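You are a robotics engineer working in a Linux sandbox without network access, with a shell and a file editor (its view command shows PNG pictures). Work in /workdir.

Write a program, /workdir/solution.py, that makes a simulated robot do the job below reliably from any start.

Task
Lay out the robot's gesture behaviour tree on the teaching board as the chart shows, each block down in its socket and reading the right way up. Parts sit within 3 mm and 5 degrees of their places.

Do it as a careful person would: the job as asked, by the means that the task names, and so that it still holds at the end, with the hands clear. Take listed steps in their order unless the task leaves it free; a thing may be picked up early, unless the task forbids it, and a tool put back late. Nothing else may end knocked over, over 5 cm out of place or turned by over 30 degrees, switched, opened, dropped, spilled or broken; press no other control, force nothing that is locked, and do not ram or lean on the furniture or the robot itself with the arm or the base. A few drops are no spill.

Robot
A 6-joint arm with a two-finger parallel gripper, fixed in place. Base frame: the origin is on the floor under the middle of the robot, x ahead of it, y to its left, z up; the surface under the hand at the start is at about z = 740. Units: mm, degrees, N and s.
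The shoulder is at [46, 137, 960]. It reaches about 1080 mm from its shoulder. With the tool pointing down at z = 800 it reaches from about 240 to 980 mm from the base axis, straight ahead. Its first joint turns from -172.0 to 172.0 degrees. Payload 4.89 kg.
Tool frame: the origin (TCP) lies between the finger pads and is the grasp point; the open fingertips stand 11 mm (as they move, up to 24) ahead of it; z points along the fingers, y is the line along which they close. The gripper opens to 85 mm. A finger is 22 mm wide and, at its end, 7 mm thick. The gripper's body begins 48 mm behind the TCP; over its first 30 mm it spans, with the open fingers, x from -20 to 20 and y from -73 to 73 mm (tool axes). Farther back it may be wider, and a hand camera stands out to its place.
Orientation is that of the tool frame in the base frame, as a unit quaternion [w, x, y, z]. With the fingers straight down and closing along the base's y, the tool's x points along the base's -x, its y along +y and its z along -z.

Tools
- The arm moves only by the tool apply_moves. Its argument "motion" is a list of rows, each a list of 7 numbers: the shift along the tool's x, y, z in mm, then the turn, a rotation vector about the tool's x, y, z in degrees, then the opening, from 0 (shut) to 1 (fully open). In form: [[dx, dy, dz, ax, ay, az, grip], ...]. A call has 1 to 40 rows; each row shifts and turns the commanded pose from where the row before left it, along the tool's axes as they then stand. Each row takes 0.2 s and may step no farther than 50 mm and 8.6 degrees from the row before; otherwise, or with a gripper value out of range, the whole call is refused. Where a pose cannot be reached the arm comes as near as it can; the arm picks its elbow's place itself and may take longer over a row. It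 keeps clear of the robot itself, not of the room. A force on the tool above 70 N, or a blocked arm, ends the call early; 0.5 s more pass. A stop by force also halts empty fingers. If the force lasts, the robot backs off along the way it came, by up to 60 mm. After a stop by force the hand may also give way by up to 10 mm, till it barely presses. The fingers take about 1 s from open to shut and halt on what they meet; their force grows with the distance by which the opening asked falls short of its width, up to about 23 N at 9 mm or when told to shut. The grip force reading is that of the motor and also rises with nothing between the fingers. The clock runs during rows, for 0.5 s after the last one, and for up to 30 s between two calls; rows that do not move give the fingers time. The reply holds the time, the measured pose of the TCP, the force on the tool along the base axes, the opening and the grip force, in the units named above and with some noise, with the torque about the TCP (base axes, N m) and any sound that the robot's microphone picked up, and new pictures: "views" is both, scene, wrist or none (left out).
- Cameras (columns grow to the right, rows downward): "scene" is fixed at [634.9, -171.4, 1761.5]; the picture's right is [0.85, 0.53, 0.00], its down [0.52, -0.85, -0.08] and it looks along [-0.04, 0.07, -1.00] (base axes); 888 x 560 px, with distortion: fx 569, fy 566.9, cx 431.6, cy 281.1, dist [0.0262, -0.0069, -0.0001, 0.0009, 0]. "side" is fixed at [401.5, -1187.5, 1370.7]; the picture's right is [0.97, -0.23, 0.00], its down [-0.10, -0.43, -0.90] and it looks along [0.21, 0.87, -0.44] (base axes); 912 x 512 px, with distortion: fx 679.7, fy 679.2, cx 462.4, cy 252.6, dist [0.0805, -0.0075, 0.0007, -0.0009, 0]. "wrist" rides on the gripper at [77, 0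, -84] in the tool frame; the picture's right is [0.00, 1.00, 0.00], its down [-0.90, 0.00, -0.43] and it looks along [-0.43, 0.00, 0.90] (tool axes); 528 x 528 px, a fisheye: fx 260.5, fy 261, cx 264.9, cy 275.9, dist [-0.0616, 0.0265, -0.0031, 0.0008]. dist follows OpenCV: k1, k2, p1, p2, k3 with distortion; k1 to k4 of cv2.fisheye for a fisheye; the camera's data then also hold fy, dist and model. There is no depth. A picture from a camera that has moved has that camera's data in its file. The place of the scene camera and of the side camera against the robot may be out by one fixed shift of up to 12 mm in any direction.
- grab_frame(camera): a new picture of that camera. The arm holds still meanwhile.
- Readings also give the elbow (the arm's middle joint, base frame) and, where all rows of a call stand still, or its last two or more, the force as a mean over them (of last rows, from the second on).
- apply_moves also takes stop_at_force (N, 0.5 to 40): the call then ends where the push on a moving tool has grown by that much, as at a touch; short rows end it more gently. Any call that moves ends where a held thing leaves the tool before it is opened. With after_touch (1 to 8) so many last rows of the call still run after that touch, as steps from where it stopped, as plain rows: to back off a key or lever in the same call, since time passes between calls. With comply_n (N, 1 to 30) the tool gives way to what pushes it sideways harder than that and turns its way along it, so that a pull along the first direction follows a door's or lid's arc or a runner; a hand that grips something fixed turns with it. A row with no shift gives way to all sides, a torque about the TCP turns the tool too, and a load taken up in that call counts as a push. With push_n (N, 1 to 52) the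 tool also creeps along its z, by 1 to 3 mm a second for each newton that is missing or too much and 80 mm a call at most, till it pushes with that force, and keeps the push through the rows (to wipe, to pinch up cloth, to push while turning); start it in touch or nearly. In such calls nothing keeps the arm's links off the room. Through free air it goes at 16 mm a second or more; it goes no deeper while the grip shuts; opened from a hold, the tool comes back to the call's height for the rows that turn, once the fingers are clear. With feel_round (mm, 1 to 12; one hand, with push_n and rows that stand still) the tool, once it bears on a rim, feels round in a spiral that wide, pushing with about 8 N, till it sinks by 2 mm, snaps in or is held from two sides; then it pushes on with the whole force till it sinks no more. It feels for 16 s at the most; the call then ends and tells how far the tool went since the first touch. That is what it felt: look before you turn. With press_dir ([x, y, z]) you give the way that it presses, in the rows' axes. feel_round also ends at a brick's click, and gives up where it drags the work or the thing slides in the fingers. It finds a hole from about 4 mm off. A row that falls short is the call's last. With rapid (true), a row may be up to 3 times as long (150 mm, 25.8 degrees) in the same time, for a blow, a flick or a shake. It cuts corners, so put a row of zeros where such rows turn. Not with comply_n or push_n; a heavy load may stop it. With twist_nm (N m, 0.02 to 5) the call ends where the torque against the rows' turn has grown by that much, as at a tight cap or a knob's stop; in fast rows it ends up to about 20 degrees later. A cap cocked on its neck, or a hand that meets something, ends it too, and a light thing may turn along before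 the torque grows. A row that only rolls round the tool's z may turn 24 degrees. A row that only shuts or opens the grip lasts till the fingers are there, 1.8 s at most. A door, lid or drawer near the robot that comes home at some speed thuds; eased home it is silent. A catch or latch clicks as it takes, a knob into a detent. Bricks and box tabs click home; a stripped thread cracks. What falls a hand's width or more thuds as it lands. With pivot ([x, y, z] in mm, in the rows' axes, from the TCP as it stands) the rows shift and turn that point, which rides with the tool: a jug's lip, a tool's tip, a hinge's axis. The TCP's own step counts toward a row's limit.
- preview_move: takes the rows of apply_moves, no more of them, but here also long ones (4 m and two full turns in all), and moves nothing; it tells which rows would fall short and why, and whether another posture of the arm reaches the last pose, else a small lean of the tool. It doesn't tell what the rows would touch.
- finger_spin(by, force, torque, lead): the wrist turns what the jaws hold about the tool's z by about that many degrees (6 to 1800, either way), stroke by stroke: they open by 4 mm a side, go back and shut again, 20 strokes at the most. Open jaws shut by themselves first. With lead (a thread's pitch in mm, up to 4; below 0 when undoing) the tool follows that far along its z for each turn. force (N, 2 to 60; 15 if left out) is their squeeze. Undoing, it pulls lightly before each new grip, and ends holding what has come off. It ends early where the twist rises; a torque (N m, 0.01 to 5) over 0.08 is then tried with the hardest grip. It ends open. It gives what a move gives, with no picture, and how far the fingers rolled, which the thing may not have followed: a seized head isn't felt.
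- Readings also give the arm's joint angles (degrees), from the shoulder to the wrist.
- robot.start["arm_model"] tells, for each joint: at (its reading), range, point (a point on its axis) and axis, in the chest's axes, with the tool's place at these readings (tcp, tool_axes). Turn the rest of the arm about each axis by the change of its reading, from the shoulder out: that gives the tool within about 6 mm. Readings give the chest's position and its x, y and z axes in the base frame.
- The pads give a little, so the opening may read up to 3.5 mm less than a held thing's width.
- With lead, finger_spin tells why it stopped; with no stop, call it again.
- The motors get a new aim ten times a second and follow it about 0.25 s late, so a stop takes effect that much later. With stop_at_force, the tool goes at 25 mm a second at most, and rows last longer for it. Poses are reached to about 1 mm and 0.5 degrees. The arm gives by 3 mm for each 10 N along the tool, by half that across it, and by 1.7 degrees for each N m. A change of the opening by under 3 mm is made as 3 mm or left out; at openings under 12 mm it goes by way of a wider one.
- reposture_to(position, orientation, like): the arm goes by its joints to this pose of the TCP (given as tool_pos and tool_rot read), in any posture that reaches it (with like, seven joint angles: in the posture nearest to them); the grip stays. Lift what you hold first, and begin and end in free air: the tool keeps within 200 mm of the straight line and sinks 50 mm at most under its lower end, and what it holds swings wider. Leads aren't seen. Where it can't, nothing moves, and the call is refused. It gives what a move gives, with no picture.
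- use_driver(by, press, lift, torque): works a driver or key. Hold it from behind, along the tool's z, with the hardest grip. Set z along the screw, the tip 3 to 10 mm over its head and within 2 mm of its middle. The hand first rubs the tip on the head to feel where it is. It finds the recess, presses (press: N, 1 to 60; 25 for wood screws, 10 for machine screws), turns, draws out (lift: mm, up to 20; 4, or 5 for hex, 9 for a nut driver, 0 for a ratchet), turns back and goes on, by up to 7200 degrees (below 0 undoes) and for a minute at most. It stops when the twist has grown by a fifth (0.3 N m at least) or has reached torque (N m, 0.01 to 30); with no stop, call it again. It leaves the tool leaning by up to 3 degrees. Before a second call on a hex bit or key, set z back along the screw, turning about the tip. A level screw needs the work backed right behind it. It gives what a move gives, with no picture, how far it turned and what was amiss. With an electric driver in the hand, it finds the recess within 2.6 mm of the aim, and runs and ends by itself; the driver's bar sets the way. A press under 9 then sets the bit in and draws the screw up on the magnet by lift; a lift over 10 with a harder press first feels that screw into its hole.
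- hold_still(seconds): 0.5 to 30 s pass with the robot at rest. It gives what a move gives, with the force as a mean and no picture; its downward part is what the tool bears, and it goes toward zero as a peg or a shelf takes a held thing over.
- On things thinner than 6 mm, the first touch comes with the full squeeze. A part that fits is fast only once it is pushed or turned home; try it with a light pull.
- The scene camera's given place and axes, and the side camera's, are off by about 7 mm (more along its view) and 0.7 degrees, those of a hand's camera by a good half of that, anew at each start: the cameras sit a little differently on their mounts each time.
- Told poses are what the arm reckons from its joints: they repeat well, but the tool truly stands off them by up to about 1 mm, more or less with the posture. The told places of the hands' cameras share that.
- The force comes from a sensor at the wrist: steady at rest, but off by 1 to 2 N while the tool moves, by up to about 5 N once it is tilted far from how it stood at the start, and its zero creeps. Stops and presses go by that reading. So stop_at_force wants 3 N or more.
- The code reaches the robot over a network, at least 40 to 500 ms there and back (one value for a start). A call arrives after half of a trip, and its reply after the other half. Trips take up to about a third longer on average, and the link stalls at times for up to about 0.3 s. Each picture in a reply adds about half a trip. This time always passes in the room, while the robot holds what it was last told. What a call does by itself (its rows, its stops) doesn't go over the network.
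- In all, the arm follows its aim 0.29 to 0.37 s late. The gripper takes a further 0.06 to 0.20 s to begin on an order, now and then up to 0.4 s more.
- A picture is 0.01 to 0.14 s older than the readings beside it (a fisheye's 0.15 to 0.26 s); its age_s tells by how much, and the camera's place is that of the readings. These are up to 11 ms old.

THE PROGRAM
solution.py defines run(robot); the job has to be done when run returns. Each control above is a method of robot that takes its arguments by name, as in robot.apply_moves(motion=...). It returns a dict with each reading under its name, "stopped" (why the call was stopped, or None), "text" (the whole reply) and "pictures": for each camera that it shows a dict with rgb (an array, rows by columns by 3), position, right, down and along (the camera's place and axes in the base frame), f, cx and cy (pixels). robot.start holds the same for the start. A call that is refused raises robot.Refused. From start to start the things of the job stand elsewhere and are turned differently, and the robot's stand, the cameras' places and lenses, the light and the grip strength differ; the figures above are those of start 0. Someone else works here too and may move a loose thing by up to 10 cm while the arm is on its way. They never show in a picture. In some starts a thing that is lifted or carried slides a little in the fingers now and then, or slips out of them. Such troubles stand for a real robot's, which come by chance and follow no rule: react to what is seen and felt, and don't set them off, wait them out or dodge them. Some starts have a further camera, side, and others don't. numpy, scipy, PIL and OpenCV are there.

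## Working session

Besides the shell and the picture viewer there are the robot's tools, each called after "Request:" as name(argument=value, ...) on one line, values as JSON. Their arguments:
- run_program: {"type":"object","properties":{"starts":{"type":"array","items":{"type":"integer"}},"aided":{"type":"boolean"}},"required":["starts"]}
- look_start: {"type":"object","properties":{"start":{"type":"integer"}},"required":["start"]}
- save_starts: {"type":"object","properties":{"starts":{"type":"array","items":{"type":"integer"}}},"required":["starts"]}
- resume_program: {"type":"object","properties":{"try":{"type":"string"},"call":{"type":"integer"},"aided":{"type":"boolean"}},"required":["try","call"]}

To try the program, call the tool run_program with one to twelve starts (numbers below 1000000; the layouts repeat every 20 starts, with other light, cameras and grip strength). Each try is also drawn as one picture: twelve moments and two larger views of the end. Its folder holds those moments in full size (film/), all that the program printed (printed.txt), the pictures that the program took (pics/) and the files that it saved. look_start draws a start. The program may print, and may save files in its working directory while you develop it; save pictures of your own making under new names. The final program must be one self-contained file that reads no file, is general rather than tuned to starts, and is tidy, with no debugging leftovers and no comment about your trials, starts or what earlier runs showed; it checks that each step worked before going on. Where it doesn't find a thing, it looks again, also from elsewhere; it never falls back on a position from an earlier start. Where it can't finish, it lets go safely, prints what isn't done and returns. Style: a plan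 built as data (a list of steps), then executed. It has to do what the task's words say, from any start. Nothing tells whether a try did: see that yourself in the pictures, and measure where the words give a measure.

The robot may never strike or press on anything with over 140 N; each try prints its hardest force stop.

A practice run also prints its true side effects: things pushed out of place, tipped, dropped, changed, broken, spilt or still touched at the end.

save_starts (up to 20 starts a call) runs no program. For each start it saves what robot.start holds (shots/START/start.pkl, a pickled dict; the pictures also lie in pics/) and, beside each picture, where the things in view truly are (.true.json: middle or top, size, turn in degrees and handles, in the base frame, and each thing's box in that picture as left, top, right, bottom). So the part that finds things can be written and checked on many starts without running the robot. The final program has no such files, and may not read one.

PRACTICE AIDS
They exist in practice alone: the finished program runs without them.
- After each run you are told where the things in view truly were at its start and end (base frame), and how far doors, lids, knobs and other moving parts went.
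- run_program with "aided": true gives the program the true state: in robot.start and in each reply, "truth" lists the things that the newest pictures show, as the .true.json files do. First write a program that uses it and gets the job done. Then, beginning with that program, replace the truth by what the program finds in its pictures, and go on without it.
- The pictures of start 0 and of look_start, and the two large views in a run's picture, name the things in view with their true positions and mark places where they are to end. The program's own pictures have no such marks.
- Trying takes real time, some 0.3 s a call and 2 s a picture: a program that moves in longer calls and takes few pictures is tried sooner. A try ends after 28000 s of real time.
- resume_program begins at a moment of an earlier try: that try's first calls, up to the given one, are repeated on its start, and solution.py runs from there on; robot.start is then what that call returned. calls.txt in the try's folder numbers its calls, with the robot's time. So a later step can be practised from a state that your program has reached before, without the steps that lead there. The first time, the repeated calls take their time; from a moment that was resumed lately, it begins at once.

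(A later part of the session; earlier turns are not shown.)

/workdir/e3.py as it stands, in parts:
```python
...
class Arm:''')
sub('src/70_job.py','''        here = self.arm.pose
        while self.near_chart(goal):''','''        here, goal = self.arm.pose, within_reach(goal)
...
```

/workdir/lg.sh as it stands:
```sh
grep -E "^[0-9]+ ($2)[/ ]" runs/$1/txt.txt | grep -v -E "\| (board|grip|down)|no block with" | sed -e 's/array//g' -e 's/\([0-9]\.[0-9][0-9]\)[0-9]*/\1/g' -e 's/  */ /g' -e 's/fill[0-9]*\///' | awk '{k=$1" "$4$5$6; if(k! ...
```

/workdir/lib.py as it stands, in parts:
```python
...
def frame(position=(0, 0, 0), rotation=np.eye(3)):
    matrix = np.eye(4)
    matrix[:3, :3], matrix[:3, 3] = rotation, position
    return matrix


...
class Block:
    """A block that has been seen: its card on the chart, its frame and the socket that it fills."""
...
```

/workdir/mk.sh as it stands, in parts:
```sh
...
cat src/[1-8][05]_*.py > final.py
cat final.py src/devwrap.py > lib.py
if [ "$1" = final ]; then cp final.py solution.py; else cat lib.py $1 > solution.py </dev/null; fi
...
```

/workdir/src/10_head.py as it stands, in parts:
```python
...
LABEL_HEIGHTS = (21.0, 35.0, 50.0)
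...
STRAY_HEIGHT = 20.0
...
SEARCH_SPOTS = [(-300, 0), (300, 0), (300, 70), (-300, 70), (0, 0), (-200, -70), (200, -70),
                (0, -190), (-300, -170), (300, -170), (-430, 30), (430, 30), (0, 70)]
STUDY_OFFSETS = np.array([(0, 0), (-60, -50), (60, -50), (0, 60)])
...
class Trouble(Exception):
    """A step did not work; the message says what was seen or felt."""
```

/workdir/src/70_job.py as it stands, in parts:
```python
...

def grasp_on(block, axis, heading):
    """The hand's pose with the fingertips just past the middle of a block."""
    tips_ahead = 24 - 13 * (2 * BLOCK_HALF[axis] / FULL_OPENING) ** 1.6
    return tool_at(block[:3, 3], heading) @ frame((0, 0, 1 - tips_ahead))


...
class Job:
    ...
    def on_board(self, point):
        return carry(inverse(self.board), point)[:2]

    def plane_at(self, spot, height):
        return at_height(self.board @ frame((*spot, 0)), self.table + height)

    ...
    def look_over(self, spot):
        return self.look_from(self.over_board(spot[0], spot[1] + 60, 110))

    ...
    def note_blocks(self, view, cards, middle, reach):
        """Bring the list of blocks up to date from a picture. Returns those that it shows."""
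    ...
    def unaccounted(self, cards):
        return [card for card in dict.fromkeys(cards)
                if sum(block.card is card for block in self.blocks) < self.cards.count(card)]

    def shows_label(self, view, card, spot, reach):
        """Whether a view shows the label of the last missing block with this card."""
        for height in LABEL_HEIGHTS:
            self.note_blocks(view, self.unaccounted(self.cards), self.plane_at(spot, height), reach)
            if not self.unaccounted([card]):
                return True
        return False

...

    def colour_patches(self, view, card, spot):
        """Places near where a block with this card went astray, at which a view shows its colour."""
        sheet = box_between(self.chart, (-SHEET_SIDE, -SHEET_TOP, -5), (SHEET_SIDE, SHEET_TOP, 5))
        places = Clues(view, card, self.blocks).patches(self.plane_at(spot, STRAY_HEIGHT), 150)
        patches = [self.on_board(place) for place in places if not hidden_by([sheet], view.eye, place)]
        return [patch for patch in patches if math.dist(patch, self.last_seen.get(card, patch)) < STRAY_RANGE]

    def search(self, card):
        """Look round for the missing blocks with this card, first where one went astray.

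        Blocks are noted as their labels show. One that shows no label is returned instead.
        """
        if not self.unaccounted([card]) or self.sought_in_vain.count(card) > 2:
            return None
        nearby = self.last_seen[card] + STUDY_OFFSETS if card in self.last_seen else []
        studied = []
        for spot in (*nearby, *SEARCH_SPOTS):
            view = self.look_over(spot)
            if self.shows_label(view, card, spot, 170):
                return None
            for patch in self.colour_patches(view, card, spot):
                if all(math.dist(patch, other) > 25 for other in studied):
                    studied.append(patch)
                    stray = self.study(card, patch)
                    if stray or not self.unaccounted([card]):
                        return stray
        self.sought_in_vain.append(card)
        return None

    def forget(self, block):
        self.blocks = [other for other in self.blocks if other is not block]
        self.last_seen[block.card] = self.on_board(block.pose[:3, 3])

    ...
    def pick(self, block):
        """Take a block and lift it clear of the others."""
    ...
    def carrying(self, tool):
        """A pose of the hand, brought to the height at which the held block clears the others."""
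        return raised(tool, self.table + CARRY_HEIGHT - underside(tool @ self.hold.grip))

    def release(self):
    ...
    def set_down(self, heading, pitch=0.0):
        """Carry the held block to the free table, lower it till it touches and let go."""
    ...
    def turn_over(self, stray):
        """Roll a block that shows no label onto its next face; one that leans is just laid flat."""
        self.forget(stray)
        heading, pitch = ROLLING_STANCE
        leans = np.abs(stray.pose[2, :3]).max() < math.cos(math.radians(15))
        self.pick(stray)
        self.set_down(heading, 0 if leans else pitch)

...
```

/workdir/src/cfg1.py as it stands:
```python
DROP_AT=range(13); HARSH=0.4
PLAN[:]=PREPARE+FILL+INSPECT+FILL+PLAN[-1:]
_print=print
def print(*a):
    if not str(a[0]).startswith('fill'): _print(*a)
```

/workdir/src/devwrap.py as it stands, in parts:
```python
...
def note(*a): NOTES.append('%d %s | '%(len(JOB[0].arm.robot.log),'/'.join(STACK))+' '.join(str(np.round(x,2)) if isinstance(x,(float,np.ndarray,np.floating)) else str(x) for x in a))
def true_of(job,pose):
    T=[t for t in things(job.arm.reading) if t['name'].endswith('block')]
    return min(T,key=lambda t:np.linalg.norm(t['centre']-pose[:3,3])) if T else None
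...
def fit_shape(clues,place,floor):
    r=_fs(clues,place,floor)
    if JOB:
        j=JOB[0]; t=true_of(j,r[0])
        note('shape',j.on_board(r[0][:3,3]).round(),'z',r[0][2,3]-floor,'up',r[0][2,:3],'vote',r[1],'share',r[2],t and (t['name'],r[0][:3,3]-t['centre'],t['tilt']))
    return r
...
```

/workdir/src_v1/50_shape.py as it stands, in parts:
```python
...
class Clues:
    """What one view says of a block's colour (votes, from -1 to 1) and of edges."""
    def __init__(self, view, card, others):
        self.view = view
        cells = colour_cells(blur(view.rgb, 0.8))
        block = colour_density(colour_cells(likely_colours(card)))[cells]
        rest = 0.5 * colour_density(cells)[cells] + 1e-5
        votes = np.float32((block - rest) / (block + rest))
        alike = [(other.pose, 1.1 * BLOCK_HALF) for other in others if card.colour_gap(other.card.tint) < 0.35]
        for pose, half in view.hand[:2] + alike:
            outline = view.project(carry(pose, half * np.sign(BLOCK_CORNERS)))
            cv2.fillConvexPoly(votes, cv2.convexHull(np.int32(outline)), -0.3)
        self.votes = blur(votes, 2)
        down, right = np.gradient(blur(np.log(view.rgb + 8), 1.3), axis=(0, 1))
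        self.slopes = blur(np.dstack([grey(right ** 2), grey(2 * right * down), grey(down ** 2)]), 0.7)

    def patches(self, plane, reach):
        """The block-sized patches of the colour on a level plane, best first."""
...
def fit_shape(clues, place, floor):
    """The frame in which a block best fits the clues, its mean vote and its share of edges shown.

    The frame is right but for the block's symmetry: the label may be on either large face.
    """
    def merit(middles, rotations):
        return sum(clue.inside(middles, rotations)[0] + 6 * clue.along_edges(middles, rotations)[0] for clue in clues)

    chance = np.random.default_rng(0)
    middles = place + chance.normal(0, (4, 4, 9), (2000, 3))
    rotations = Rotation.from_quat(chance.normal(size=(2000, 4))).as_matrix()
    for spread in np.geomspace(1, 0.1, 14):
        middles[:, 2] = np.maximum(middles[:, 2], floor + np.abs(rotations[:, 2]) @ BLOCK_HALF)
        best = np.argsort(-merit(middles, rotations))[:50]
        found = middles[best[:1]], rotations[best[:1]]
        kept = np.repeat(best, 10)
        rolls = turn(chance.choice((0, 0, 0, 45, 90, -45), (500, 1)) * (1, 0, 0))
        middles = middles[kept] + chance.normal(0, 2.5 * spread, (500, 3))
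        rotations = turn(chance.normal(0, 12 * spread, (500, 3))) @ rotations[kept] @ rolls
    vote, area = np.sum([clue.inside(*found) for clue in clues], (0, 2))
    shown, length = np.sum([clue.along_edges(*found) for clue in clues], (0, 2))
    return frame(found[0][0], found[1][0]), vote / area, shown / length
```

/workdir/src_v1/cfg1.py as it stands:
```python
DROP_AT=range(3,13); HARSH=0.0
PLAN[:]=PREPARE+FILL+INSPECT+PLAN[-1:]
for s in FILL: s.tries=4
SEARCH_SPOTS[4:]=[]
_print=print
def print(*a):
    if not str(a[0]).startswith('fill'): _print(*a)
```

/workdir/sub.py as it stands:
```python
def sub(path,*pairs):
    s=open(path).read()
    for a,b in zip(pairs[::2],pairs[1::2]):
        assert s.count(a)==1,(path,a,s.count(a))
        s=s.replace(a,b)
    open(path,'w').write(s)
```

```bash
cd /workdir && cat > e5.py <<'E'
from sub import sub
sub('src/50_shape.py','rest = 0.5 * colour','rest = 0.3 * colour')
s=open('src/70_job.py').read()
a=s.index('    def shows_label('); b=s.index('    def colour_patches(')
s=s[:a]+'''    def note_missing(self, view, spot, heights=LABEL_HEIGHTS):
        for height in heights:
            missing = self.unaccounted(self.cards)
            if missing:
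                self.note_blocks(view, missing, self.plane_at(spot, height), 170)

    def take_stock(self):
        for spot in SEARCH_SPOTS:
            self.note_missing(self.look_over(spot), spot, LABEL_HEIGHTS[:1])
            if not self.unaccounted(self.cards):
                return
        raise Trouble("not all blocks have been found")

    def study(self, card, spot):
        """Look at a place from four sides. Returns the block there if it leans or shows no label."""
        views = [self.look_over(spot + offset) for offset in STUDY_OFFSETS]
        clues = [Clues(view, card, self.blocks) for view in views]
        places = [place for clue in clues for place in clue.patches(self.plane_at(spot, STRAY_HEIGHT), 40)]
        pose = fit_shape(clues, places[0], self.table) if places else None
        if pose is None or not leans(pose):
            for view in views:
                self.note_missing(view, spot)
        if pose is None or any(math.dist(pose[:3, 3], block.pose[:3, 3]) < 13 for block in self.blocks):
            return None
        return Block(card, pose)

'''+s[b:]
a=s.index('    def search('); b=s.index('    def forget(')
s=s[:a]+'''    def leads(self, card):
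        """Yield places worth studying for a missing block, noting the labels that show on the way."""
        spots, studied = SEARCH_SPOTS, []
        if card in self.last_seen:
            spots = [*self.last_seen[card] + STUDY_OFFSETS, *spots]
            yield self.last_seen[card]
        for spot in spots:
            view = self.look_over(spot)
            self.note_missing(view, spot)
            if not self.unaccounted([card]):
                return
            for patch in self.colour_patches(view, card, spot):
                if all(math.dist(patch, other) > 25 for other in studied):
                    studied.append(patch)
                    yield patch

    def search(self, card):
        """Look round for the missing blocks with this card. Returns one that has to be turned, if any."""
        if self.unaccounted([card]) and self.sought_in_vain.count(card) < 3:
            for spot in self.leads(card):
                stray = self.study(card, spot)
                if stray or not self.unaccounted([card]):
                    return stray
            self.sought_in_vain += self.unaccounted([card])
        return None

'''+s[b:]
open('src/70_job.py','w').write(s)
sub('src/70_job.py','''        leans = np.abs(stray.pose[2, :3]).max() < math.cos(math.radians(15))
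        self.pick(stray)
        self.set_down(heading, 0 if leans else pitch)''','''        if leans(stray.pose):
            pitch = 0.0
        self.pick(stray)
        self.set_down(heading, pitch)''',
'''def grasp_on(''','''def leans(block):
    """Whether a block rests on none of its faces."""
    return np.abs(block[2, :3]).max() < math.cos(math.radians(18))


def grasp_on(''')
sub('src/50_shape.py','''    """The frame in which a block best fits the clues, its mean vote and its share of edges shown.
''','''    """The frame in which a block best fits the clues near a place, or None if no block is there.
''','''    return frame(found[0][0], found[1][0]), vote / area, shown / length''','''    return frame(found[0][0], found[1][0]) if vote / area > -0.05 and shown / length > 0.65 else None''')
s=open('src/devwrap.py').read()
a=s.index("    if JOB:\n        j=JOB[0]; t=true_of(j,r[0])"); b=s.index("    return r\n_init")
s=s[:a]+'''    if JOB and r is not None:
        j=JOB[0]; t=true_of(j,r)
        note('shape',j.on_board(r[:3,3]).round(),'z',r[2,3]-floor,'up',r[2,:3],t and (t['name'],(r[:3,3]-t['centre']).round(1),t['tilt']))
    elif JOB: note('noshape',JOB[0].on_board(place).round())
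'''+s[b:]
open('src/devwrap.py','w').write(s)
E
python e5.py; ./mk.sh "src/inject.py src/cfg1.py"; for s in 24 25 26 27; do echo == $s; grep -E "DROP" runs/011_start$s/txt.txt | sed -e 's/array//g' -e 's/  */ /g' | awk -F'DROP' '{printf "%s;",$2}' | tr -d '[]()'; echo; grep TROUBLE runs/011_start$s/txt.txt | grep -E "^[0-9]+ [a-z_0-9]+ \|" | cut -d'|' -f2 | sort | uniq -c; done
```

```text
== 24
 -189., -17., 1., 90, -9.0; -227., -4., -2., 156, 132.0; -134., 53., 11., 87, -168.0; 135., 13., 4., 0, -78.0; -128., -0., 7., 90, -73.0; -25., 22., 4., 0, -87.0; 110., -25., 8., 18, -81.0; -200., 11., 1., 21, -87.0; 201., -39., -0., 87, -115.0; 268., -61., -6., 0, -103.0;  60., -12., 7., 90, 107.0; 289., -29., -6., 0, -158.0, -38., -55., 4., 0, -89.0; 175., -54., 4., 0, -84.0;
     13  TROUBLE dropped on purpose
     30  TROUBLE no block with this label is to be seen
      1  TROUBLE stopped in row 9: the held thing left the tool; the commanded pose is now the measured one
      5  TROUBLE the block has to be set down and gripped anew
      1  TROUBLE the block is no longer where it was
      1  TROUBLE the board was not where it had been
      1  TROUBLE the fingers shut to 0 mm, not 40
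== 25
 -228., 110., -5., 0, 153.0; -257., -39., -5., 180, 97.0; -230., 32., -5., 0, -174.0; 201., -68., -6., 90, -11.0; -156., -4., 5., 0, -33.0; -15., 8., 8., 90, -77.0; -104., -44., 10., 180, 92.0; -224., 24., 6., 90, -21.0;  88., -43., 10., 0, -85.0; 251., -78., -5., 0, -91.0; -48., -45., 15., 41, 2.0;  85., -70., 9., 22, -86.0; 206., -87., -4., 140, 43.0;
     13  TROUBLE dropped on purpose
      6  TROUBLE the block has to be set down and gripped anew
     16  TROUBLE the block is no longer where it was
      4  TROUBLE the two pictures of the block do not agree
== 26
 -139., 19., 8., 12, -104.0; -196., -31., -6., 90, 162.0; -251., 15., -5., 180, 117.0; 170., 8., 5., 0, -91.0; -199., 57., -2., 21, -61.0; -86., 21., 17., 43, -94.0; -74., -33., 10., 0, -93.0; 32., -4., 5., 0, -151.0; 126., -12., 8., 9, -93.0; 120., -40., 8., 18, -98.0;  41., -92., 5., 180, -5.0; -208., 43., -4., 144, -178.0; 239., 88., -5., 0, -125.0;
     13  TROUBLE dropped on purpose
      7  TROUBLE the block has to be set down and gripped anew
      2  TROUBLE the block is no longer where it was
     13  TROUBLE the two pictures of the block do not agree
== 27
 -117., -0., 7., 171, -90.0; -201., 29., -4., 160, 86.0; -204., -30., -3., 159, -70.0; 196., -49., -10., 0, 180.0; -236., 21., -1., 165, 92.0;  33., -134., -10., 0, -80.0; -76., -44., 7., 8, -91.0; 111., -68., 11., 90, 0.0; 130., -23., 7., 17, -85.0; 192., -95., -7., 90, -172.0; -118., -50., 19., 27, -92.0;  31., -73., 4., 0, -92.0; 191., -35., 1., 90, -84.0;
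     14  TROUBLE a finger met something on the way down
     13  TROUBLE dropped on purpose
     19  TROUBLE no block with this label is to be seen
      1  TROUBLE stopped in row 10: the held thing left the tool; the commanded pose is now the measured one
      9  TROUBLE the block has to be set down and gripped anew
      1  TROUBLE the block has turned in the fingers
      1  TROUBLE the fingers shut to 18 mm, not 24
      1  TROUBLE the two pictures of the block do not agree
```

```bash
cd /workdir && ./lg.sh 011_start27 "fill[2-9]|fill1[01]" 100 | grep -B2 -A1 "finger met" | cut -c1-150 | head -50
```

```text
262 fill2 | TROUBLE the block has to be set down and gripped anew
270 examine | err [ 0.14 -0.06 -0.69] yaw -0.18 tilt 0.0 0 None 
272 pick | TROUBLE a finger met something on the way down
275 examine | err [ 0.1 -0.01 -0.85] yaw -0.11 tilt 0.0 0 None 
--
415 search/study | shape [ 10. -225.] z 21.37 up [-0.99 0.04 0.12] vote 0.11 share 0.82 ('sequence block', ([1.03, 1.41, 0.99 ]), 90)
427 examine | err [-0.07 -0.87 -0.6 ] yaw -0.56 tilt 0.0 0 None 
429 pick | TROUBLE a finger met something on the way down
432 examine | err [-0.23 -1.1 0.33] yaw -0.29 tilt 0.0 0 None 
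--
566 fill7 | TROUBLE the block has to be set down and gripped anew
574 examine | err [-0.16 -0.64 -0.64] yaw 0.2 tilt 0.0 0 None 
576 pick | TROUBLE a finger met something on the way down
579 examine | err [-0.26 -0.66 -0.75] yaw 0.01 tilt 0.0 0 None 
```

Request:
run_program(starts=[28,29,30,31], aided=true)

```text
start 28: the program ran to its end; ended at 2050 s after 734 calls; force stops 0; side effects: none; picture: runs/012_start28/film.png
truly, at the start (base frame, mm): teaching board middle [615.0, -219.0, 749.0], turned -85.0 degrees; sequence block middle [565.0, 47.0, 753.0], turned -87.0 degrees; run condition block middle [620.0, 50.0, 753.0], turned -86.0 degrees; lights block middle [675.0, 52.0, 753.0], turned -85.0 degrees; selector block middle [563.0, -542.0, 753.0], turned -87.0 degrees; sequence block middle [672.0, 124.0, 753.0], turned -93.0 degrees; sequence block middle [730.0, 54.0, 753.0], turned -87.0 degrees; nose-up condition block middle [618.0, -542.0, 753.0], turned -89.0 degrees; clockwise block middle [673.0, -542.0, 753.0], turned -93.0 degrees; anticlockwise block middle [618.0, -470.0, 753.0], turned -89.0 degrees; side condition block middle [563.0, -470.0, 753.0], turned -92.0 degrees; repeat block middle [617.0, 121.0, 753.0], turned -91.0 degrees; clockwise block middle [727.0, 126.0, 753.0], turned -83.0 degrees; forward block middle [673.0, -470.0, 753.0], turned -93.0 degrees; block tray middle [645.0, -506.0, 746.0], turned -90.0 degrees; stop block middle [728.0, -470.0, 753.0], turned -94.0 degrees
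truly, at the end (base frame, mm): teaching board middle [612.0, -216.0, 749.0], turned -85.0 degrees; sequence block middle [606.0, -136.0, 763.0], turned -85.0 degrees; run condition block middle [646.0, -74.0, 763.0], turned -85.0 degrees; lights block middle [652.0, -143.0, 763.0], turned -85.0 degrees; selector block middle [659.0, -233.0, 763.0], turned -85.0 degrees; sequence block middle [620.0, -306.0, 763.0], turned -85.0 degrees; sequence block middle [699.0, -170.0, 763.0], turned -85.0 degrees; nose-up condition block middle [556.0, -76.0, 763.0], turned -85.0 degrees; clockwise block middle [561.0, -140.0, 763.0], turned -85.0 degrees; anticlockwise block middle [566.0, -205.0, 763.0], turned -85.0 degrees; side condition block middle [571.0, -274.0, 763.0], turned -85.0 degrees; repeat block middle [577.0, -339.0, 763.0], turned -85.0 degrees; clockwise block middle [598.0, -186.0, 763.0], turned -93.0 degrees; forward block middle [534.0, -368.0, 763.0], turned -86.0 degrees; block tray middle [648.0, -506.0, 746.0], turned -90.0 degrees; stop block middle [731.0, -471.0, 753.0], turned -95.0 degrees
Not done: sockets [12] lack their blocks.
TRUTH [(11, ([598.0, -186.0, 763.0], 0, -93.0))] cpu 201

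start 29: the program ran to its end; ended at 1768 s after 665 calls; force stops 0; side effects: none; picture: runs/012_start29/film.png
truly, at the start (base frame, mm): teaching board middle [657.0, -158.0, 749.0], turned -95.0 degrees; sequence block middle [613.0, 100.0, 753.0], turned -89.0 degrees; run condition block middle [668.0, 100.0, 753.0], turned -88.0 degrees; lights block middle [723.0, 100.0, 753.0], turned -87.0 degrees; selector block middle [624.0, -491.0, 753.0], turned -85.0 degrees; sequence block middle [723.0, 172.0, 753.0], turned -95.0 degrees; sequence block middle [778.0, 100.0, 753.0], turned -90.0 degrees; nose-up condition block middle [679.0, -490.0, 753.0], turned -87.0 degrees; clockwise block middle [734.0, -488.0, 753.0], turned -92.0 degrees; anticlockwise block middle [677.0, -418.0, 753.0], turned -87.0 degrees; side condition block middle [622.0, -419.0, 753.0], turned -90.0 degrees; repeat block middle [668.0, 172.0, 753.0], turned -94.0 degrees; clockwise block middle [778.0, 172.0, 753.0], turned -85.0 degrees; forward block middle [732.0, -416.0, 753.0], turned -92.0 degrees
truly, at the end (base frame, mm): teaching board middle [652.0, -160.0, 749.0], turned -94.0 degrees; sequence block middle [745.0, -127.0, 763.0], turned -95.0 degrees; run condition block middle [708.0, -24.0, 763.0], turned -94.0 degrees; lights block middle [703.0, -94.0, 763.0], turned -94.0 degrees; selector block middle [696.0, -183.0, 763.0], turned -94.0 degrees; sequence block middle [646.0, -250.0, 763.0], turned -94.0 degrees; sequence block middle [659.0, -80.0, 763.0], turned -94.0 degrees; nose-up condition block middle [619.0, -12.0, 763.0], turned -95.0 degrees; clockwise block middle [614.0, -77.0, 763.0], turned -94.0 degrees;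 anticlockwise block middle [609.0, -142.0, 763.0], turned -94.0 degrees; side condition block middle [604.0, -212.0, 763.0], turned -94.0 degrees; repeat block middle [599.0, -276.0, 763.0], turned -94.0 degrees; clockwise block middle [557.0, -233.0, 763.0], turned -94.0 degrees; forward block middle [552.0, -298.0, 763.0], turned -94.0 degrees; node tray middle [695.0, 136.0, 746.0], turned -90.0 degrees; block tray middle [705.0, -453.0, 746.0], turned -88.0 degrees
All blocks are in their sockets.
TRUTH ok cpu 184

start 30: the program ran to its end; ended at 1696 s after 672 calls; force stops 0; side effects: none; picture: runs/012_start30/film.png
truly, at the start (base frame, mm): teaching board middle [622.0, 26.0, 749.0], turned -89.0 degrees; sequence block middle [513.0, 300.0, 753.0], turned -89.0 degrees; run condition block middle [568.0, 300.0, 753.0], turned -88.0 degrees; lights block middle [623.0, 300.0, 753.0], turned -87.0 degrees; selector block middle [513.0, -292.0, 753.0], turned -87.0 degrees; sequence block middle [623.0, 372.0, 753.0], turned -95.0 degrees; sequence block middle [678.0, 300.0, 753.0], turned -90.0 degrees; nose-up condition block middle [568.0, -292.0, 753.0], turned -89.0 degrees; clockwise block middle [623.0, -292.0, 753.0], turned -94.0 degrees; anticlockwise block middle [568.0, -220.0, 753.0], turned -89.0 degrees; side condition block middle [513.0, -220.0, 753.0], turned -92.0 degrees; repeat block middle [568.0, 372.0, 753.0], turned -94.0 degrees; clockwise block middle [678.0, 372.0, 753.0], turned -86.0 degrees; forward block middle [623.0, -220.0, 753.0], turned -93.0 degrees; tree chart middle [850.0, 40.0, 873.0], turned -90.0 degrees; stop block middle [678.0, -220.0, 753.0], turned -94.0 degrees
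truly, at the end (base frame, mm): teaching board middle [620.0, 23.0, 749.0], turned -89.0 degrees; sequence block middle [620.0, 103.0, 763.0], turned -89.0 degrees; run condition block middle [664.0, 164.0, 763.0], turned -89.0 degrees; lights block middle [665.0, 94.0, 763.0], turned -89.0 degrees; selector block middle [666.0, 4.0, 763.0], turned -89.0 degrees; sequence block middle [622.0, -66.0, 763.0], turned -89.0 degrees; sequence block middle [710.0, 64.0, 763.0], turned -90.0 degrees; nose-up condition block middle [574.0, 168.0, 763.0], turned -89.0 degrees; clockwise block middle [531.0, -57.0, 763.0], turned -89.0 degrees; anticlockwise block middle [576.0, 38.0, 763.0], turned -89.0 degrees; side condition block middle [576.0, -32.0, 763.0], turned -89.0 degrees; repeat block middle [577.0, -97.0, 763.0], turned -89.0 degrees; clockwise block middle [575.0, 103.0, 763.0], turned -89.0 degrees; forward block middle [532.0, -122.0, 763.0], turned -89.0 degrees; stop block middle [675.0, -218.0, 753.0], turned -94.0 degrees; block tray middle [592.0, -254.0, 746.0], turned -90.0 degrees
All blocks are in their sockets.
TRUTH ok cpu 119

start 31: the program ran to its end; ended at 1607 s after 597 calls; force stops 0; side effects: none; picture: runs/012_start31/film.png
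truly, at the start (base frame, mm): teaching board middle [686.0, -111.0, 749.0], turned -90.0 degrees; sequence block middle [613.0, 150.0, 753.0], turned -89.0 degrees; run condition block middle [668.0, 150.0, 753.0], turned -88.0 degrees; lights block middle [723.0, 150.0, 753.0], turned -87.0 degrees; selector block middle [613.0, -442.0, 753.0], turned -87.0 degrees; sequence block middle [723.0, 222.0, 753.0], turned -95.0 degrees; sequence block middle [778.0, 150.0, 753.0], turned -90.0 degrees; nose-up condition block middle [668.0, -442.0, 753.0], turned -89.0 degrees; clockwise block middle [723.0, -442.0, 753.0], turned -93.0 degrees; anticlockwise block middle [668.0, -370.0, 753.0], turned -89.0 degrees; side condition block middle [613.0, -370.0, 753.0], turned -92.0 degrees; repeat block middle [668.0, 222.0, 753.0], turned -94.0 degrees; clockwise block middle [778.0, 222.0, 753.0], turned -85.0 degrees; forward block middle [723.0, -370.0, 753.0], turned -93.0 degrees
truly, at the end (base frame, mm): teaching board middle [686.0, -112.0, 749.0], turned -90.0 degrees; sequence block middle [777.0, -72.0, 763.0], turned -90.0 degrees; run condition block middle [732.0, 28.0, 763.0], turned -90.0 degrees; lights block middle [732.0, -42.0, 763.0], turned -90.0 degrees; selector block middle [731.0, -132.0, 763.0], turned -91.0 degrees; sequence block middle [686.0, -202.0, 763.0], turned -91.0 degrees; sequence block middle [687.0, -31.0, 763.0], turned -91.0 degrees; nose-up condition block middle [642.0, 34.0, 763.0], turned -90.0 degrees; clockwise block middle [642.0, -32.0, 763.0], turned -90.0 degrees; anticlockwise block middle [642.0, -96.0, 763.0], turned -91.0 degrees; side condition block middle [641.0, -166.0, 763.0], turned -90.0 degrees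; repeat block middle [640.0, -231.0, 763.0], turned -90.0 degrees; clockwise block middle [596.0, -191.0, 763.0], turned -91.0 degrees; forward block middle [596.0, -256.0, 763.0], turned -91.0 degrees; tree chart middle [954.0, -81.0, 873.0], turned -87.0 degrees; stop block middle [778.0, -370.0, 753.0], turned -94.0 degrees
All blocks are in their sockets.
TRUTH ok cpu 128
```

```bash
cd /workdir; ./lg.sh 012_start28 "fill11" 24; for s in 28 29 30 31; do grep TROUBLE runs/012_start$s/txt.txt | grep -E "^[0-9]+ [a-z_0-9]+ \|" | cut -d'|' -f2; done | cut -c1-70| sort | uniq -c
```

```text
598 examine | err [-0.24 -0.15 -0.05] yaw -0.21 tilt 0.0 0 None 
605 insert11/aim11 | DROP [(([-32., -12., 5.]), 0, -93.0)]
605 insert11/aim11 | TROUBLE dropped on purpose
611 search/study | shape [-32. -12.] z 23.56 up [ 0.19 0.04 -0.98] ('clockwise block', ([-0.5, 0.1, 0. ]), 0)
614 examine | err [-0.45 -0.16 -0.87] yaw -0.34 tilt 0.0 0 None 
616 pick | TROUBLE a finger met something on the way down
619 examine | err [-0.64 -0.52 -0.1 ] yaw -0.48 tilt 0.0 0 None 
621 pick | TROUBLE a finger met something on the way down
625 examine | err [-0.54 -0.19 0.06] yaw -0.12 tilt 0.0 0 None 
627 pick | TROUBLE a finger met something on the way down
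630 examine | err [-0.82 -0.36 -0.14] yaw -0.47 tilt 0.0 0 None 
632 pick | TROUBLE a finger met something on the way down
636 examine | err [-0.57 -0.18 -0.18] yaw -0.38 tilt 0.0 0 None 
638 pick | TROUBLE a finger met something on the way down
641 examine | err [-0.5 -0.32 -0.45] yaw -0.52 tilt 0.0 0 None 
643 pick | TROUBLE a finger met something on the way down
646 examine | err [-0.48 -0.29 -0.29] yaw -0.43 tilt 0.0 0 None 
648 pick | TROUBLE a finger met something on the way down
694 examine | err [-0.74 -0.06 0.18] yaw -0.38 tilt 0.0 0 None 
696 pick | TROUBLE a finger met something on the way down
699 examine | err [-0.64 -0.48 0.18] yaw -0.43 tilt 0.0 0 None 
701 pick | TROUBLE a finger met something on the way down
705 examine | err [-0.57 -0.23 0.04] yaw -0.2 tilt 0.0 0 None 
707 pick | TROUBLE a finger met something on the way down
     29  TROUBLE a finger met something on the way down
     51  TROUBLE dropped on purpose
      1  TROUBLE stopped in row 11: the held thing left the tool; the commande
      1  TROUBLE stopped in row 9: the held thing left the tool; the commanded
      1  TROUBLE the arm did not reach its goal
     19  TROUBLE the block has to be set down and gripped anew
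     11  TROUBLE the block is no longer where it was
      2  TROUBLE the fingers shut to 44 mm, not 40
      1  TROUBLE the two pictures of the block do not agree
```

```bash
cd /workdir && for s in 28 29 30 31; do echo == $s; ./lg.sh 012_start$s "fill[0-9]*" 1000 | grep -v "on purpose" | grep -B2 -E "finger met|not reach|shut to" | grep -v "^--" | awk -v s=$s '!(s==28 && $1>600)' | cut -c1-150; done | head -70
```

```text
== 28
553 examine | TROUBLE the two pictures of the block do not agree
558 search/study | shape [ 58. -20.] z 30.97 up [ 0.3 0.64 -0.71] ('repeat block', ([ 0.8, -0.6, -1.6]), 40)
561 turn_over/pick | TROUBLE the fingers shut to 44 mm, not 40
== 29
18 examine | err [-0.26 -0.38 -0.7 ] yaw -0.45 tilt 0.0 0 None 
20 pick | TROUBLE a finger met something on the way down
288 insert5/aim5 | DROP [(([-133., 3., 8.]), 90, -73.0)]
299 search/study | shape [-132. 4.] z 26.07 up [0.13 0.99 0.04] ('sequence block', ([ 0.2, -1.3, -0.9]), 90)
301 turn_over/pick | TROUBLE a finger met something on the way down
366 insert6/aim6 | DROP [(([186., 51., 3.]), 151, 123.0)]
372 search/study | shape [186. 51.] z 19.64 up [ 0.28 -0.31 0.91] ('nose-up condition block', ([-0. , -0.8, -2.4]), 151)
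375 turn_over/pick | TROUBLE the fingers shut to 44 mm, not 40
436 examine | err [-0.63 -1.04 -0.9 ] yaw 0.45 tilt 0.0 0 6 [ 0.34 -0.03 0.11]
438 examine | err [-0.69 -0.05 -0.98] yaw 0.06 tilt 0.0 0 None 
443 insert7/aim7 | TROUBLE the arm did not reach its goal
== 30
306 insert7/aim7 | DROP [(([217., -77., 0.]), 13, 48.0), (([-349., 61., -5.]), 0, -86.0)]
314 examine | err [-0.41 0.39 -1.92] yaw 0.03 tilt 12.06 13 None 
316 pick | TROUBLE a finger met something on the way down
319 examine | err [-0.12 0.52 -1.44] yaw 0.57 tilt 13.01 13 None 
321 pick | TROUBLE a finger met something on the way down
324 examine | err [-0.12 0.48 -1.46] yaw 0.22 tilt 12.35 13 None 
326 pick | TROUBLE a finger met something on the way down
329 examine | err [ 0.17 0.64 -1.69] yaw 0.46 tilt 13.05 13 None 
331 pick | TROUBLE a finger met something on the way down
334 examine | err [ 0.06 0.55 -1.75] yaw 0.42 tilt 13.67 13 None 
336 pick | TROUBLE a finger met something on the way down
339 examine | err [ 0.07 0.42 -1.8 ] yaw 0.41 tilt 12.51 13 None 
341 pick | TROUBLE a finger met something on the way down
344 examine | err [ 0.04 0.64 -1.84] yaw 0.44 tilt 13.06 13 None 
346 pick | TROUBLE a finger met something on the way down
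349 examine | err [ 0.51 0.46 -0.61] yaw -0.2 tilt 0.0 0 None 
351 pick | TROUBLE a finger met something on the way down
354 examine | err [-0.33 -0.14 -1.02] yaw -0.01 tilt 0.0 0 None 
356 pick | TROUBLE a finger met something on the way down
359 examine | err [-0.3 -0.31 -1.6 ] yaw -0.17 tilt 0.0 0 None 
361 pick | TROUBLE a finger met something on the way down
364 examine | err [ 0.2 -0.2 -1.53] yaw -0.4 tilt 0.0 0 None 
366 pick | TROUBLE a finger met something on the way down
369 examine | err [-0.12 0.3 -1.44] yaw 0.33 tilt 0.0 0 None 
371 pick | TROUBLE a finger met something on the way down
== 31
```

```bash
cd /workdir && ls && wc -l src/* && cat src/10_head.py src/20_geom.py
```

```text
cal.pkl
dev.py
drops.pkl
e1.py
e2.py
e3.py
e4.py
e5.py
final.py
lg.sh
lib.py
mk.sh
pics
rows.pkl
runs
shots
solution.py
solution_backup_dev.py
src
src_v1
start0
studies.pkl
sub.py
t1.py
t10.py
t11.py
t12.py
t13.py
t14.py
t15.py
t16.py
t17.py
t18.py
t19.py
t2.py
t20.py
t21.py
t22.py
t23.py
t24.py
t25.py
t26.py
t27.py
t28.py
t29.py
t3.py
t30.py
t31.py
t32.py
t33.py
t34.py
t4.py
t5.py
t6.py
t7.py
t8.py
t9.py
v
x0.npy
   85 src/10_head.py
  195 src/20_geom.py
   79 src/30_board.py
   45 src/40_chart.py
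  165 src/45_label.py
  105 src/50_shape.py
  105 src/60_arm.py
  456 src/70_job.py
   45 src/80_plan.py
    5 src/cfg1.py
   13 src/cfg2.py
   15 src/cfg3.py
   84 src/devwrap.py
   25 src/inject.py
   15 src/rec.py
   91 src/x1.py
 1528 total
"""Lay out the gesture behaviour tree on the teaching board as the chart shows.

The hand camera does the measuring. The board's sockets calibrate it, the chart tells
which label belongs in which socket, and each block is measured on the table, again in
the fingers, and once more in its socket. Units: mm, degrees, N.

Frames are 4 x 4 matrices. A board, chart or block frame has x in the reading direction,
y toward the top of the print and z out of the printed face.
"""
import itertools
import math
from dataclasses import dataclass
from typing import Callable

import cv2
import numpy as np
from scipy.ndimage import gaussian_filter
from scipy.optimize import least_squares
from scipy.spatial.transform import Rotation

# The teaching kit. The board's frame lies at its middle, level with the sockets' rims.
SOCKETS = np.array([(-40, 90), (-140, 45), (-70, 45), (20, 45), (-80, 0), (90, 0),
                    (-145, -45), (-80, -45), (-15, -45), (55, -45), (120, -45),
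                    (80, -90), (145, -90)], float)
SOCKET_HALF = np.array([21.0, 13.0])
RIM_WIDTH = 2.1
RIM_HEIGHT = 5.0
BOARD_HALF = np.array([180.0, 113.0])
BOARD_FACE_HALF = np.array([177.0, 110.0])
BOARD_HEIGHT = 19.0
BLOCK_HALF = np.array([20.0, 12.0, 9.0])
BLOCK_CORNERS = BLOCK_HALF * list(itertools.product((-1, 1), repeat=3))
LABEL_HALF = np.array([18.0, 10.5])

# The chart shows the sockets' layout enlarged, with a card like a label at each socket.
CHART_ZOOM = np.array([1.127, 1.142, 1.0])
CARD_HALF = np.array([28.4, 17.3, 0.0])
CARD_ZOOM = 1.475
CHART_LEAN = 60.0
SHEET_SIDE, SHEET_TOP = 210.0, 166.0

# The robot.
TABLE_Z = 740.0
FULL_OPENING = 85.0
CAMERA_IN_TOOL = np.array([77.0, 0.0, -84.0])
TOOL_DOWN = np.diag([-1.0, 1.0, -1.0])
HAND_CORNERS = [(x, side * y, z) for side in (-1, 1) for x, y, z in (
    (-12, 0, 32), (12, 0, 32), (-12, 45, 20), (12, 45, 20), (-20, 73, -30), (20, 73, -30), (105, 25, -60))]
FIRST_AXIS = np.array([60.0, 0.0])
WRIST_RANGE = 115.0
TOUCH_FORCE = 5.0
NARROWEST_HOLD = 15.0

# Heights above the table: of the empty hand, and of the underside of a carried block.
TRAVEL_HEIGHT = 85.0
CARRY_HEIGHT = 44.0

# The hand's heading and pitch in which a block that is let go rolls onto its next face.
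ROLLING_STANCE = (45.0, -64.0)

# Heights at which an upturned label may lie: in a tray, on the board, on another block.
LABEL_HEIGHTS = (21.0, 35.0, 50.0)

# How high the middle of a fallen block is taken to lie, and how far it may have tumbled.
STRAY_HEIGHT = 20.0
STRAY_RANGE = 220.0

# Where to look from. Lookouts are in the base frame, reading spots in the chart's,
# the rest in the board's; a stance is a position, then heading and pitch.
LOOKOUTS = [(620, y, 1000) for y in (-100, 150, -350)]
CALIBRATION_STANCES = [(0, 30, 170), (-60, 0, 100, 70), (-70, 60, 60), (70, 30, 60),
                       (60, 0, 100, -70), (0, 30, 130, 0, 25)]
READING_SPOTS = [(-90, -10), (-120, 70), (-20, 90), (100, -10), (-160, 30), (20, 30)]
SEARCH_SPOTS = [(-300, 0), (300, 0), (300, 70), (-300, 70), (0, 0), (-200, -70), (200, -70),
                (0, -190), (-300, -170), (300, -170), (-430, 30), (430, 30), (0, 70)]
STUDY_OFFSETS = np.array([(0, 0), (-60, -50), (60, -50), (0, 60)])
EXAMINING_OFFSETS = [(-68, 45, 0), (-68, -45, 0), (-90, 0, 0)]
PARKING_SPOTS = [(u, -215) for u in (0, -70, 70, -140, 140)]
INSPECTION_SPOTS = [(-70, 20), (70, -30), (0, 60), (-70, -60)]


class Trouble(Exception):
    """A step did not work; the message says what was seen or felt."""


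# ---------------------------------------------------------------- geometry

def turn(vector):
    return Rotation.from_rotvec(vector, degrees=True).as_matrix()


def frame(position=(0, 0, 0), rotation=np.eye(3)):
    matrix = np.eye(4)
    matrix[:3, :3], matrix[:3, 3] = rotation, position
    return matrix


def level_frame(x, y, z, yaw):
    return frame((x, y, z), turn([0, 0, yaw]))


def nudge(step):
    """The frame of a shift (first three numbers) and a rotation vector (last three)."""
    return frame(step[:3], turn(step[3:]))


def inverse(pose):
    return np.linalg.inv(pose)


def carry(pose, points):
    return np.asarray(points, float) @ pose[:3, :3].T + pose[:3, 3]


def yaw_of(pose):
    return math.degrees(math.atan2(pose[1, 0], pose[0, 0]))


def tilt_of(pose):
    return math.degrees(math.acos(np.clip(pose[2, 2], -1, 1)))


def wrapped(angle):
    return (angle + 180) % 360 - 180


def unit(vectors):
    return vectors / (np.linalg.norm(vectors, axis=-1, keepdims=True) + 1e-9)


def grid(half, scale):
    """Points on a frame's x-y plane, laid out like the pixels of an upright picture."""
    columns, rows = (2 * int(round(h * scale)) + 1 for h in half[:2])
    x, y = np.meshgrid(np.arange(columns) - columns // 2, rows // 2 - np.arange(rows))
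    return np.dstack([x / scale, y / scale, np.zeros(x.shape)])


def box_between(pose, low, high):
    """A box, as (frame of its middle, half sizes), from two corners in a frame."""
    low, high = np.array(low, float), np.array(high, float)
    return pose @ frame((low + high) / 2), np.abs(high - low) / 2


def hidden_by(boxes, eye, points):
    """Which points have one of the boxes between them and the eye."""
    hidden = np.zeros(points.shape[:-1], bool)
    for pose, half in boxes:
        to_box = inverse(pose)
        start = carry(to_box, eye)
        ray = carry(to_box, points) - start + 1e-9
        a, b = (-half - start) / ray, (half - start) / ray
        enter, leave = np.minimum(a, b).max(-1), np.maximum(a, b).min(-1)
        hidden |= (enter < leave) & (enter < 1) & (leave > 0)
    return hidden


# ---------------------------------------------------------------- pictures

def tool_pose(reading):
    w, x, y, z = reading["tool_rot"]
    return frame(reading["tool_pos"], Rotation.from_quat([x, y, z, w]).as_matrix())


class View:
    """One picture, with its camera's pose corrected by the calibrated mounting error."""

    def __init__(self, reading, camera="wrist", mount=np.zeros(6)):
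        self.lens = reading["pictures"][camera]
        self.rgb = np.asarray(self.lens["rgb"], np.float32)
        axes = np.array([self.lens[k] for k in ("right", "down", "along")], float).T
        self.told = frame(self.lens["position"], Rotation.from_matrix(axes).as_matrix())
        self.pose = self.told @ nudge(mount)
        self.tool = tool_pose(reading)
        self.hand = []
        if camera == "wrist":
            gap = reading["width"] / 2 - 1
            self.hand = [box_between(self.tool, (-14, side * gap, -60), (14, side * (gap + 22), 25))
                         for side in (-1, 1)]
            self.hand += [box_between(self.tool, (-22, side * (gap + 4), -60), (22, side * 90, -8))
                          for side in (-1, 1)]
            self.hand.append(box_between(self.tool, (-70, -90, -160), (24, 90, -44)))

    @property
    def eye(self):
        return self.pose[:3, 3]

    def project(self, points, pose=None):
        pose = self.pose if pose is None else pose
        x, y, z = np.moveaxis((points - pose[:3, 3]) @ pose[:3, :3], -1, 0)
        k = self.lens["dist"]
        if self.lens["model"] == "fisheye":
            radius = np.hypot(x, y) + 1e-9
            angle = np.arctan2(radius, z)
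            gain = angle * np.polyval([k[3], k[2], k[1], k[0], 1], angle ** 2) / radius
            u, v = x * gain, y * gain
        else:
            a, b = x / np.maximum(z, 1), y / np.maximum(z, 1)
            r2 = np.minimum(a * a + b * b, 2)
            gain = np.polyval([k[4], k[1], k[0], 1], r2)
            u = a * gain + 2 * k[2] * a * b + k[3] * (r2 + 2 * a * a)
            v = b * gain + 2 * k[3] * a * b + k[2] * (r2 + 2 * b * b)
        return np.stack([self.lens["f"] * u + self.lens["cx"],
                         self.lens["fy"] * v + self.lens["cy"]], -1)

    def sees(self, points, boxes=()):
        """Which points are in the picture and hidden neither by the hand nor by the boxes."""
        pixels = self.project(points)
        size = np.array(self.rgb.shape[1::-1])
        inside = ((pixels > 3) & (pixels < size - 4)).all(-1)
        if self.lens["model"] == "fisheye":
            centre = [self.lens["cx"], self.lens["cy"]]
            inside &= np.linalg.norm(pixels - centre, axis=-1) < 0.48 * size.min()
        return inside & ~hidden_by([*self.hand, *boxes], self.eye, points)

    def at_pixels(self, pixels, image=None):
        pixels = pixels.astype(np.float32)
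        return cv2.remap(self.rgb if image is None else image, pixels[..., 0], pixels[..., 1],
                         cv2.INTER_CUBIC, borderMode=cv2.BORDER_REPLICATE)

    def flatten(self, pose, half, scale):
        """The picture as it lies on a frame's x-y plane, at `scale` pixels a mm."""
        return np.maximum(self.at_pixels(self.project(carry(pose, grid(half, scale)))), 0)


def grey(rgb):
    return rgb.mean(-1)


def blur(image, sigma):
    return cv2.GaussianBlur(image, (0, 0), sigma)


@dataclass
class Edges:
    """Edge points of a model (in its own frame) and where one view shows them."""
    view: View
    points: np.ndarray
    pixels: np.ndarray
    normals: np.ndarray
    sought: int

    def misfit(self, pose, camera=None):
        shown = self.view.project(carry(pose, self.points), camera)
        return ((shown - self.pixels) * self.normals).sum(-1)


def find_edges(view, pose, points, along, outward, reach, strength):
    """Search across model edges, `reach` pixels each way, for the strongest step.

    `strength` rates the colours just inside and just outside; under 1 is no edge.
    """
    if not len(points):
        return Edges(view, points, np.zeros((0, 2)), np.zeros((0, 2)), 0)
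    pixels = view.project(carry(pose, points))
    tangents = view.project(carry(pose, points + along)) - pixels
    normals = unit(tangents[:, ::-1] * [1, -1])
    outside = view.project(carry(pose, points + outward)) - pixels
    normals *= np.sign((normals * outside).sum(-1, keepdims=True))
    offsets = np.arange(-reach - 0.75, reach + 0.76, 0.25)
    lines = pixels[:, None] + offsets[:, None] * normals[:, None]
    profile = np.mean([view.at_pixels(lines + t * tangents[:, None]) for t in range(-2, 3)], 0)
    rating = strength(profile[:, :-4], profile[:, 4:])
    best = rating[:, 1:-1].argmax(1) + 1
    before, peak, after = (rating[np.arange(len(best)), best + i] for i in (-1, 0, 1))
    found = (peak > 1) & (peak >= before) & (peak >= after)
    shift = offsets[best + 2] + 0.125 * (before - after) / (before - 2 * peak + after - 1e-6)
    pixels = pixels + shift[:, None] * normals
    return Edges(view, points[found], pixels[found], normals[found], len(points))


def solve(misfit, count, scale=0.5):
    return least_squares(misfit, np.zeros(count), loss="cauchy", f_scale=scale, max_nfev=25).x


def share_fitting(edges, pose):
    """The share of the sought edge points that lie within a pixel of the model."""
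    close = sum((np.abs(e.misfit(pose)) < 1).sum() for e in edges)
    return close / max(1, sum(e.sought for e in edges))
```

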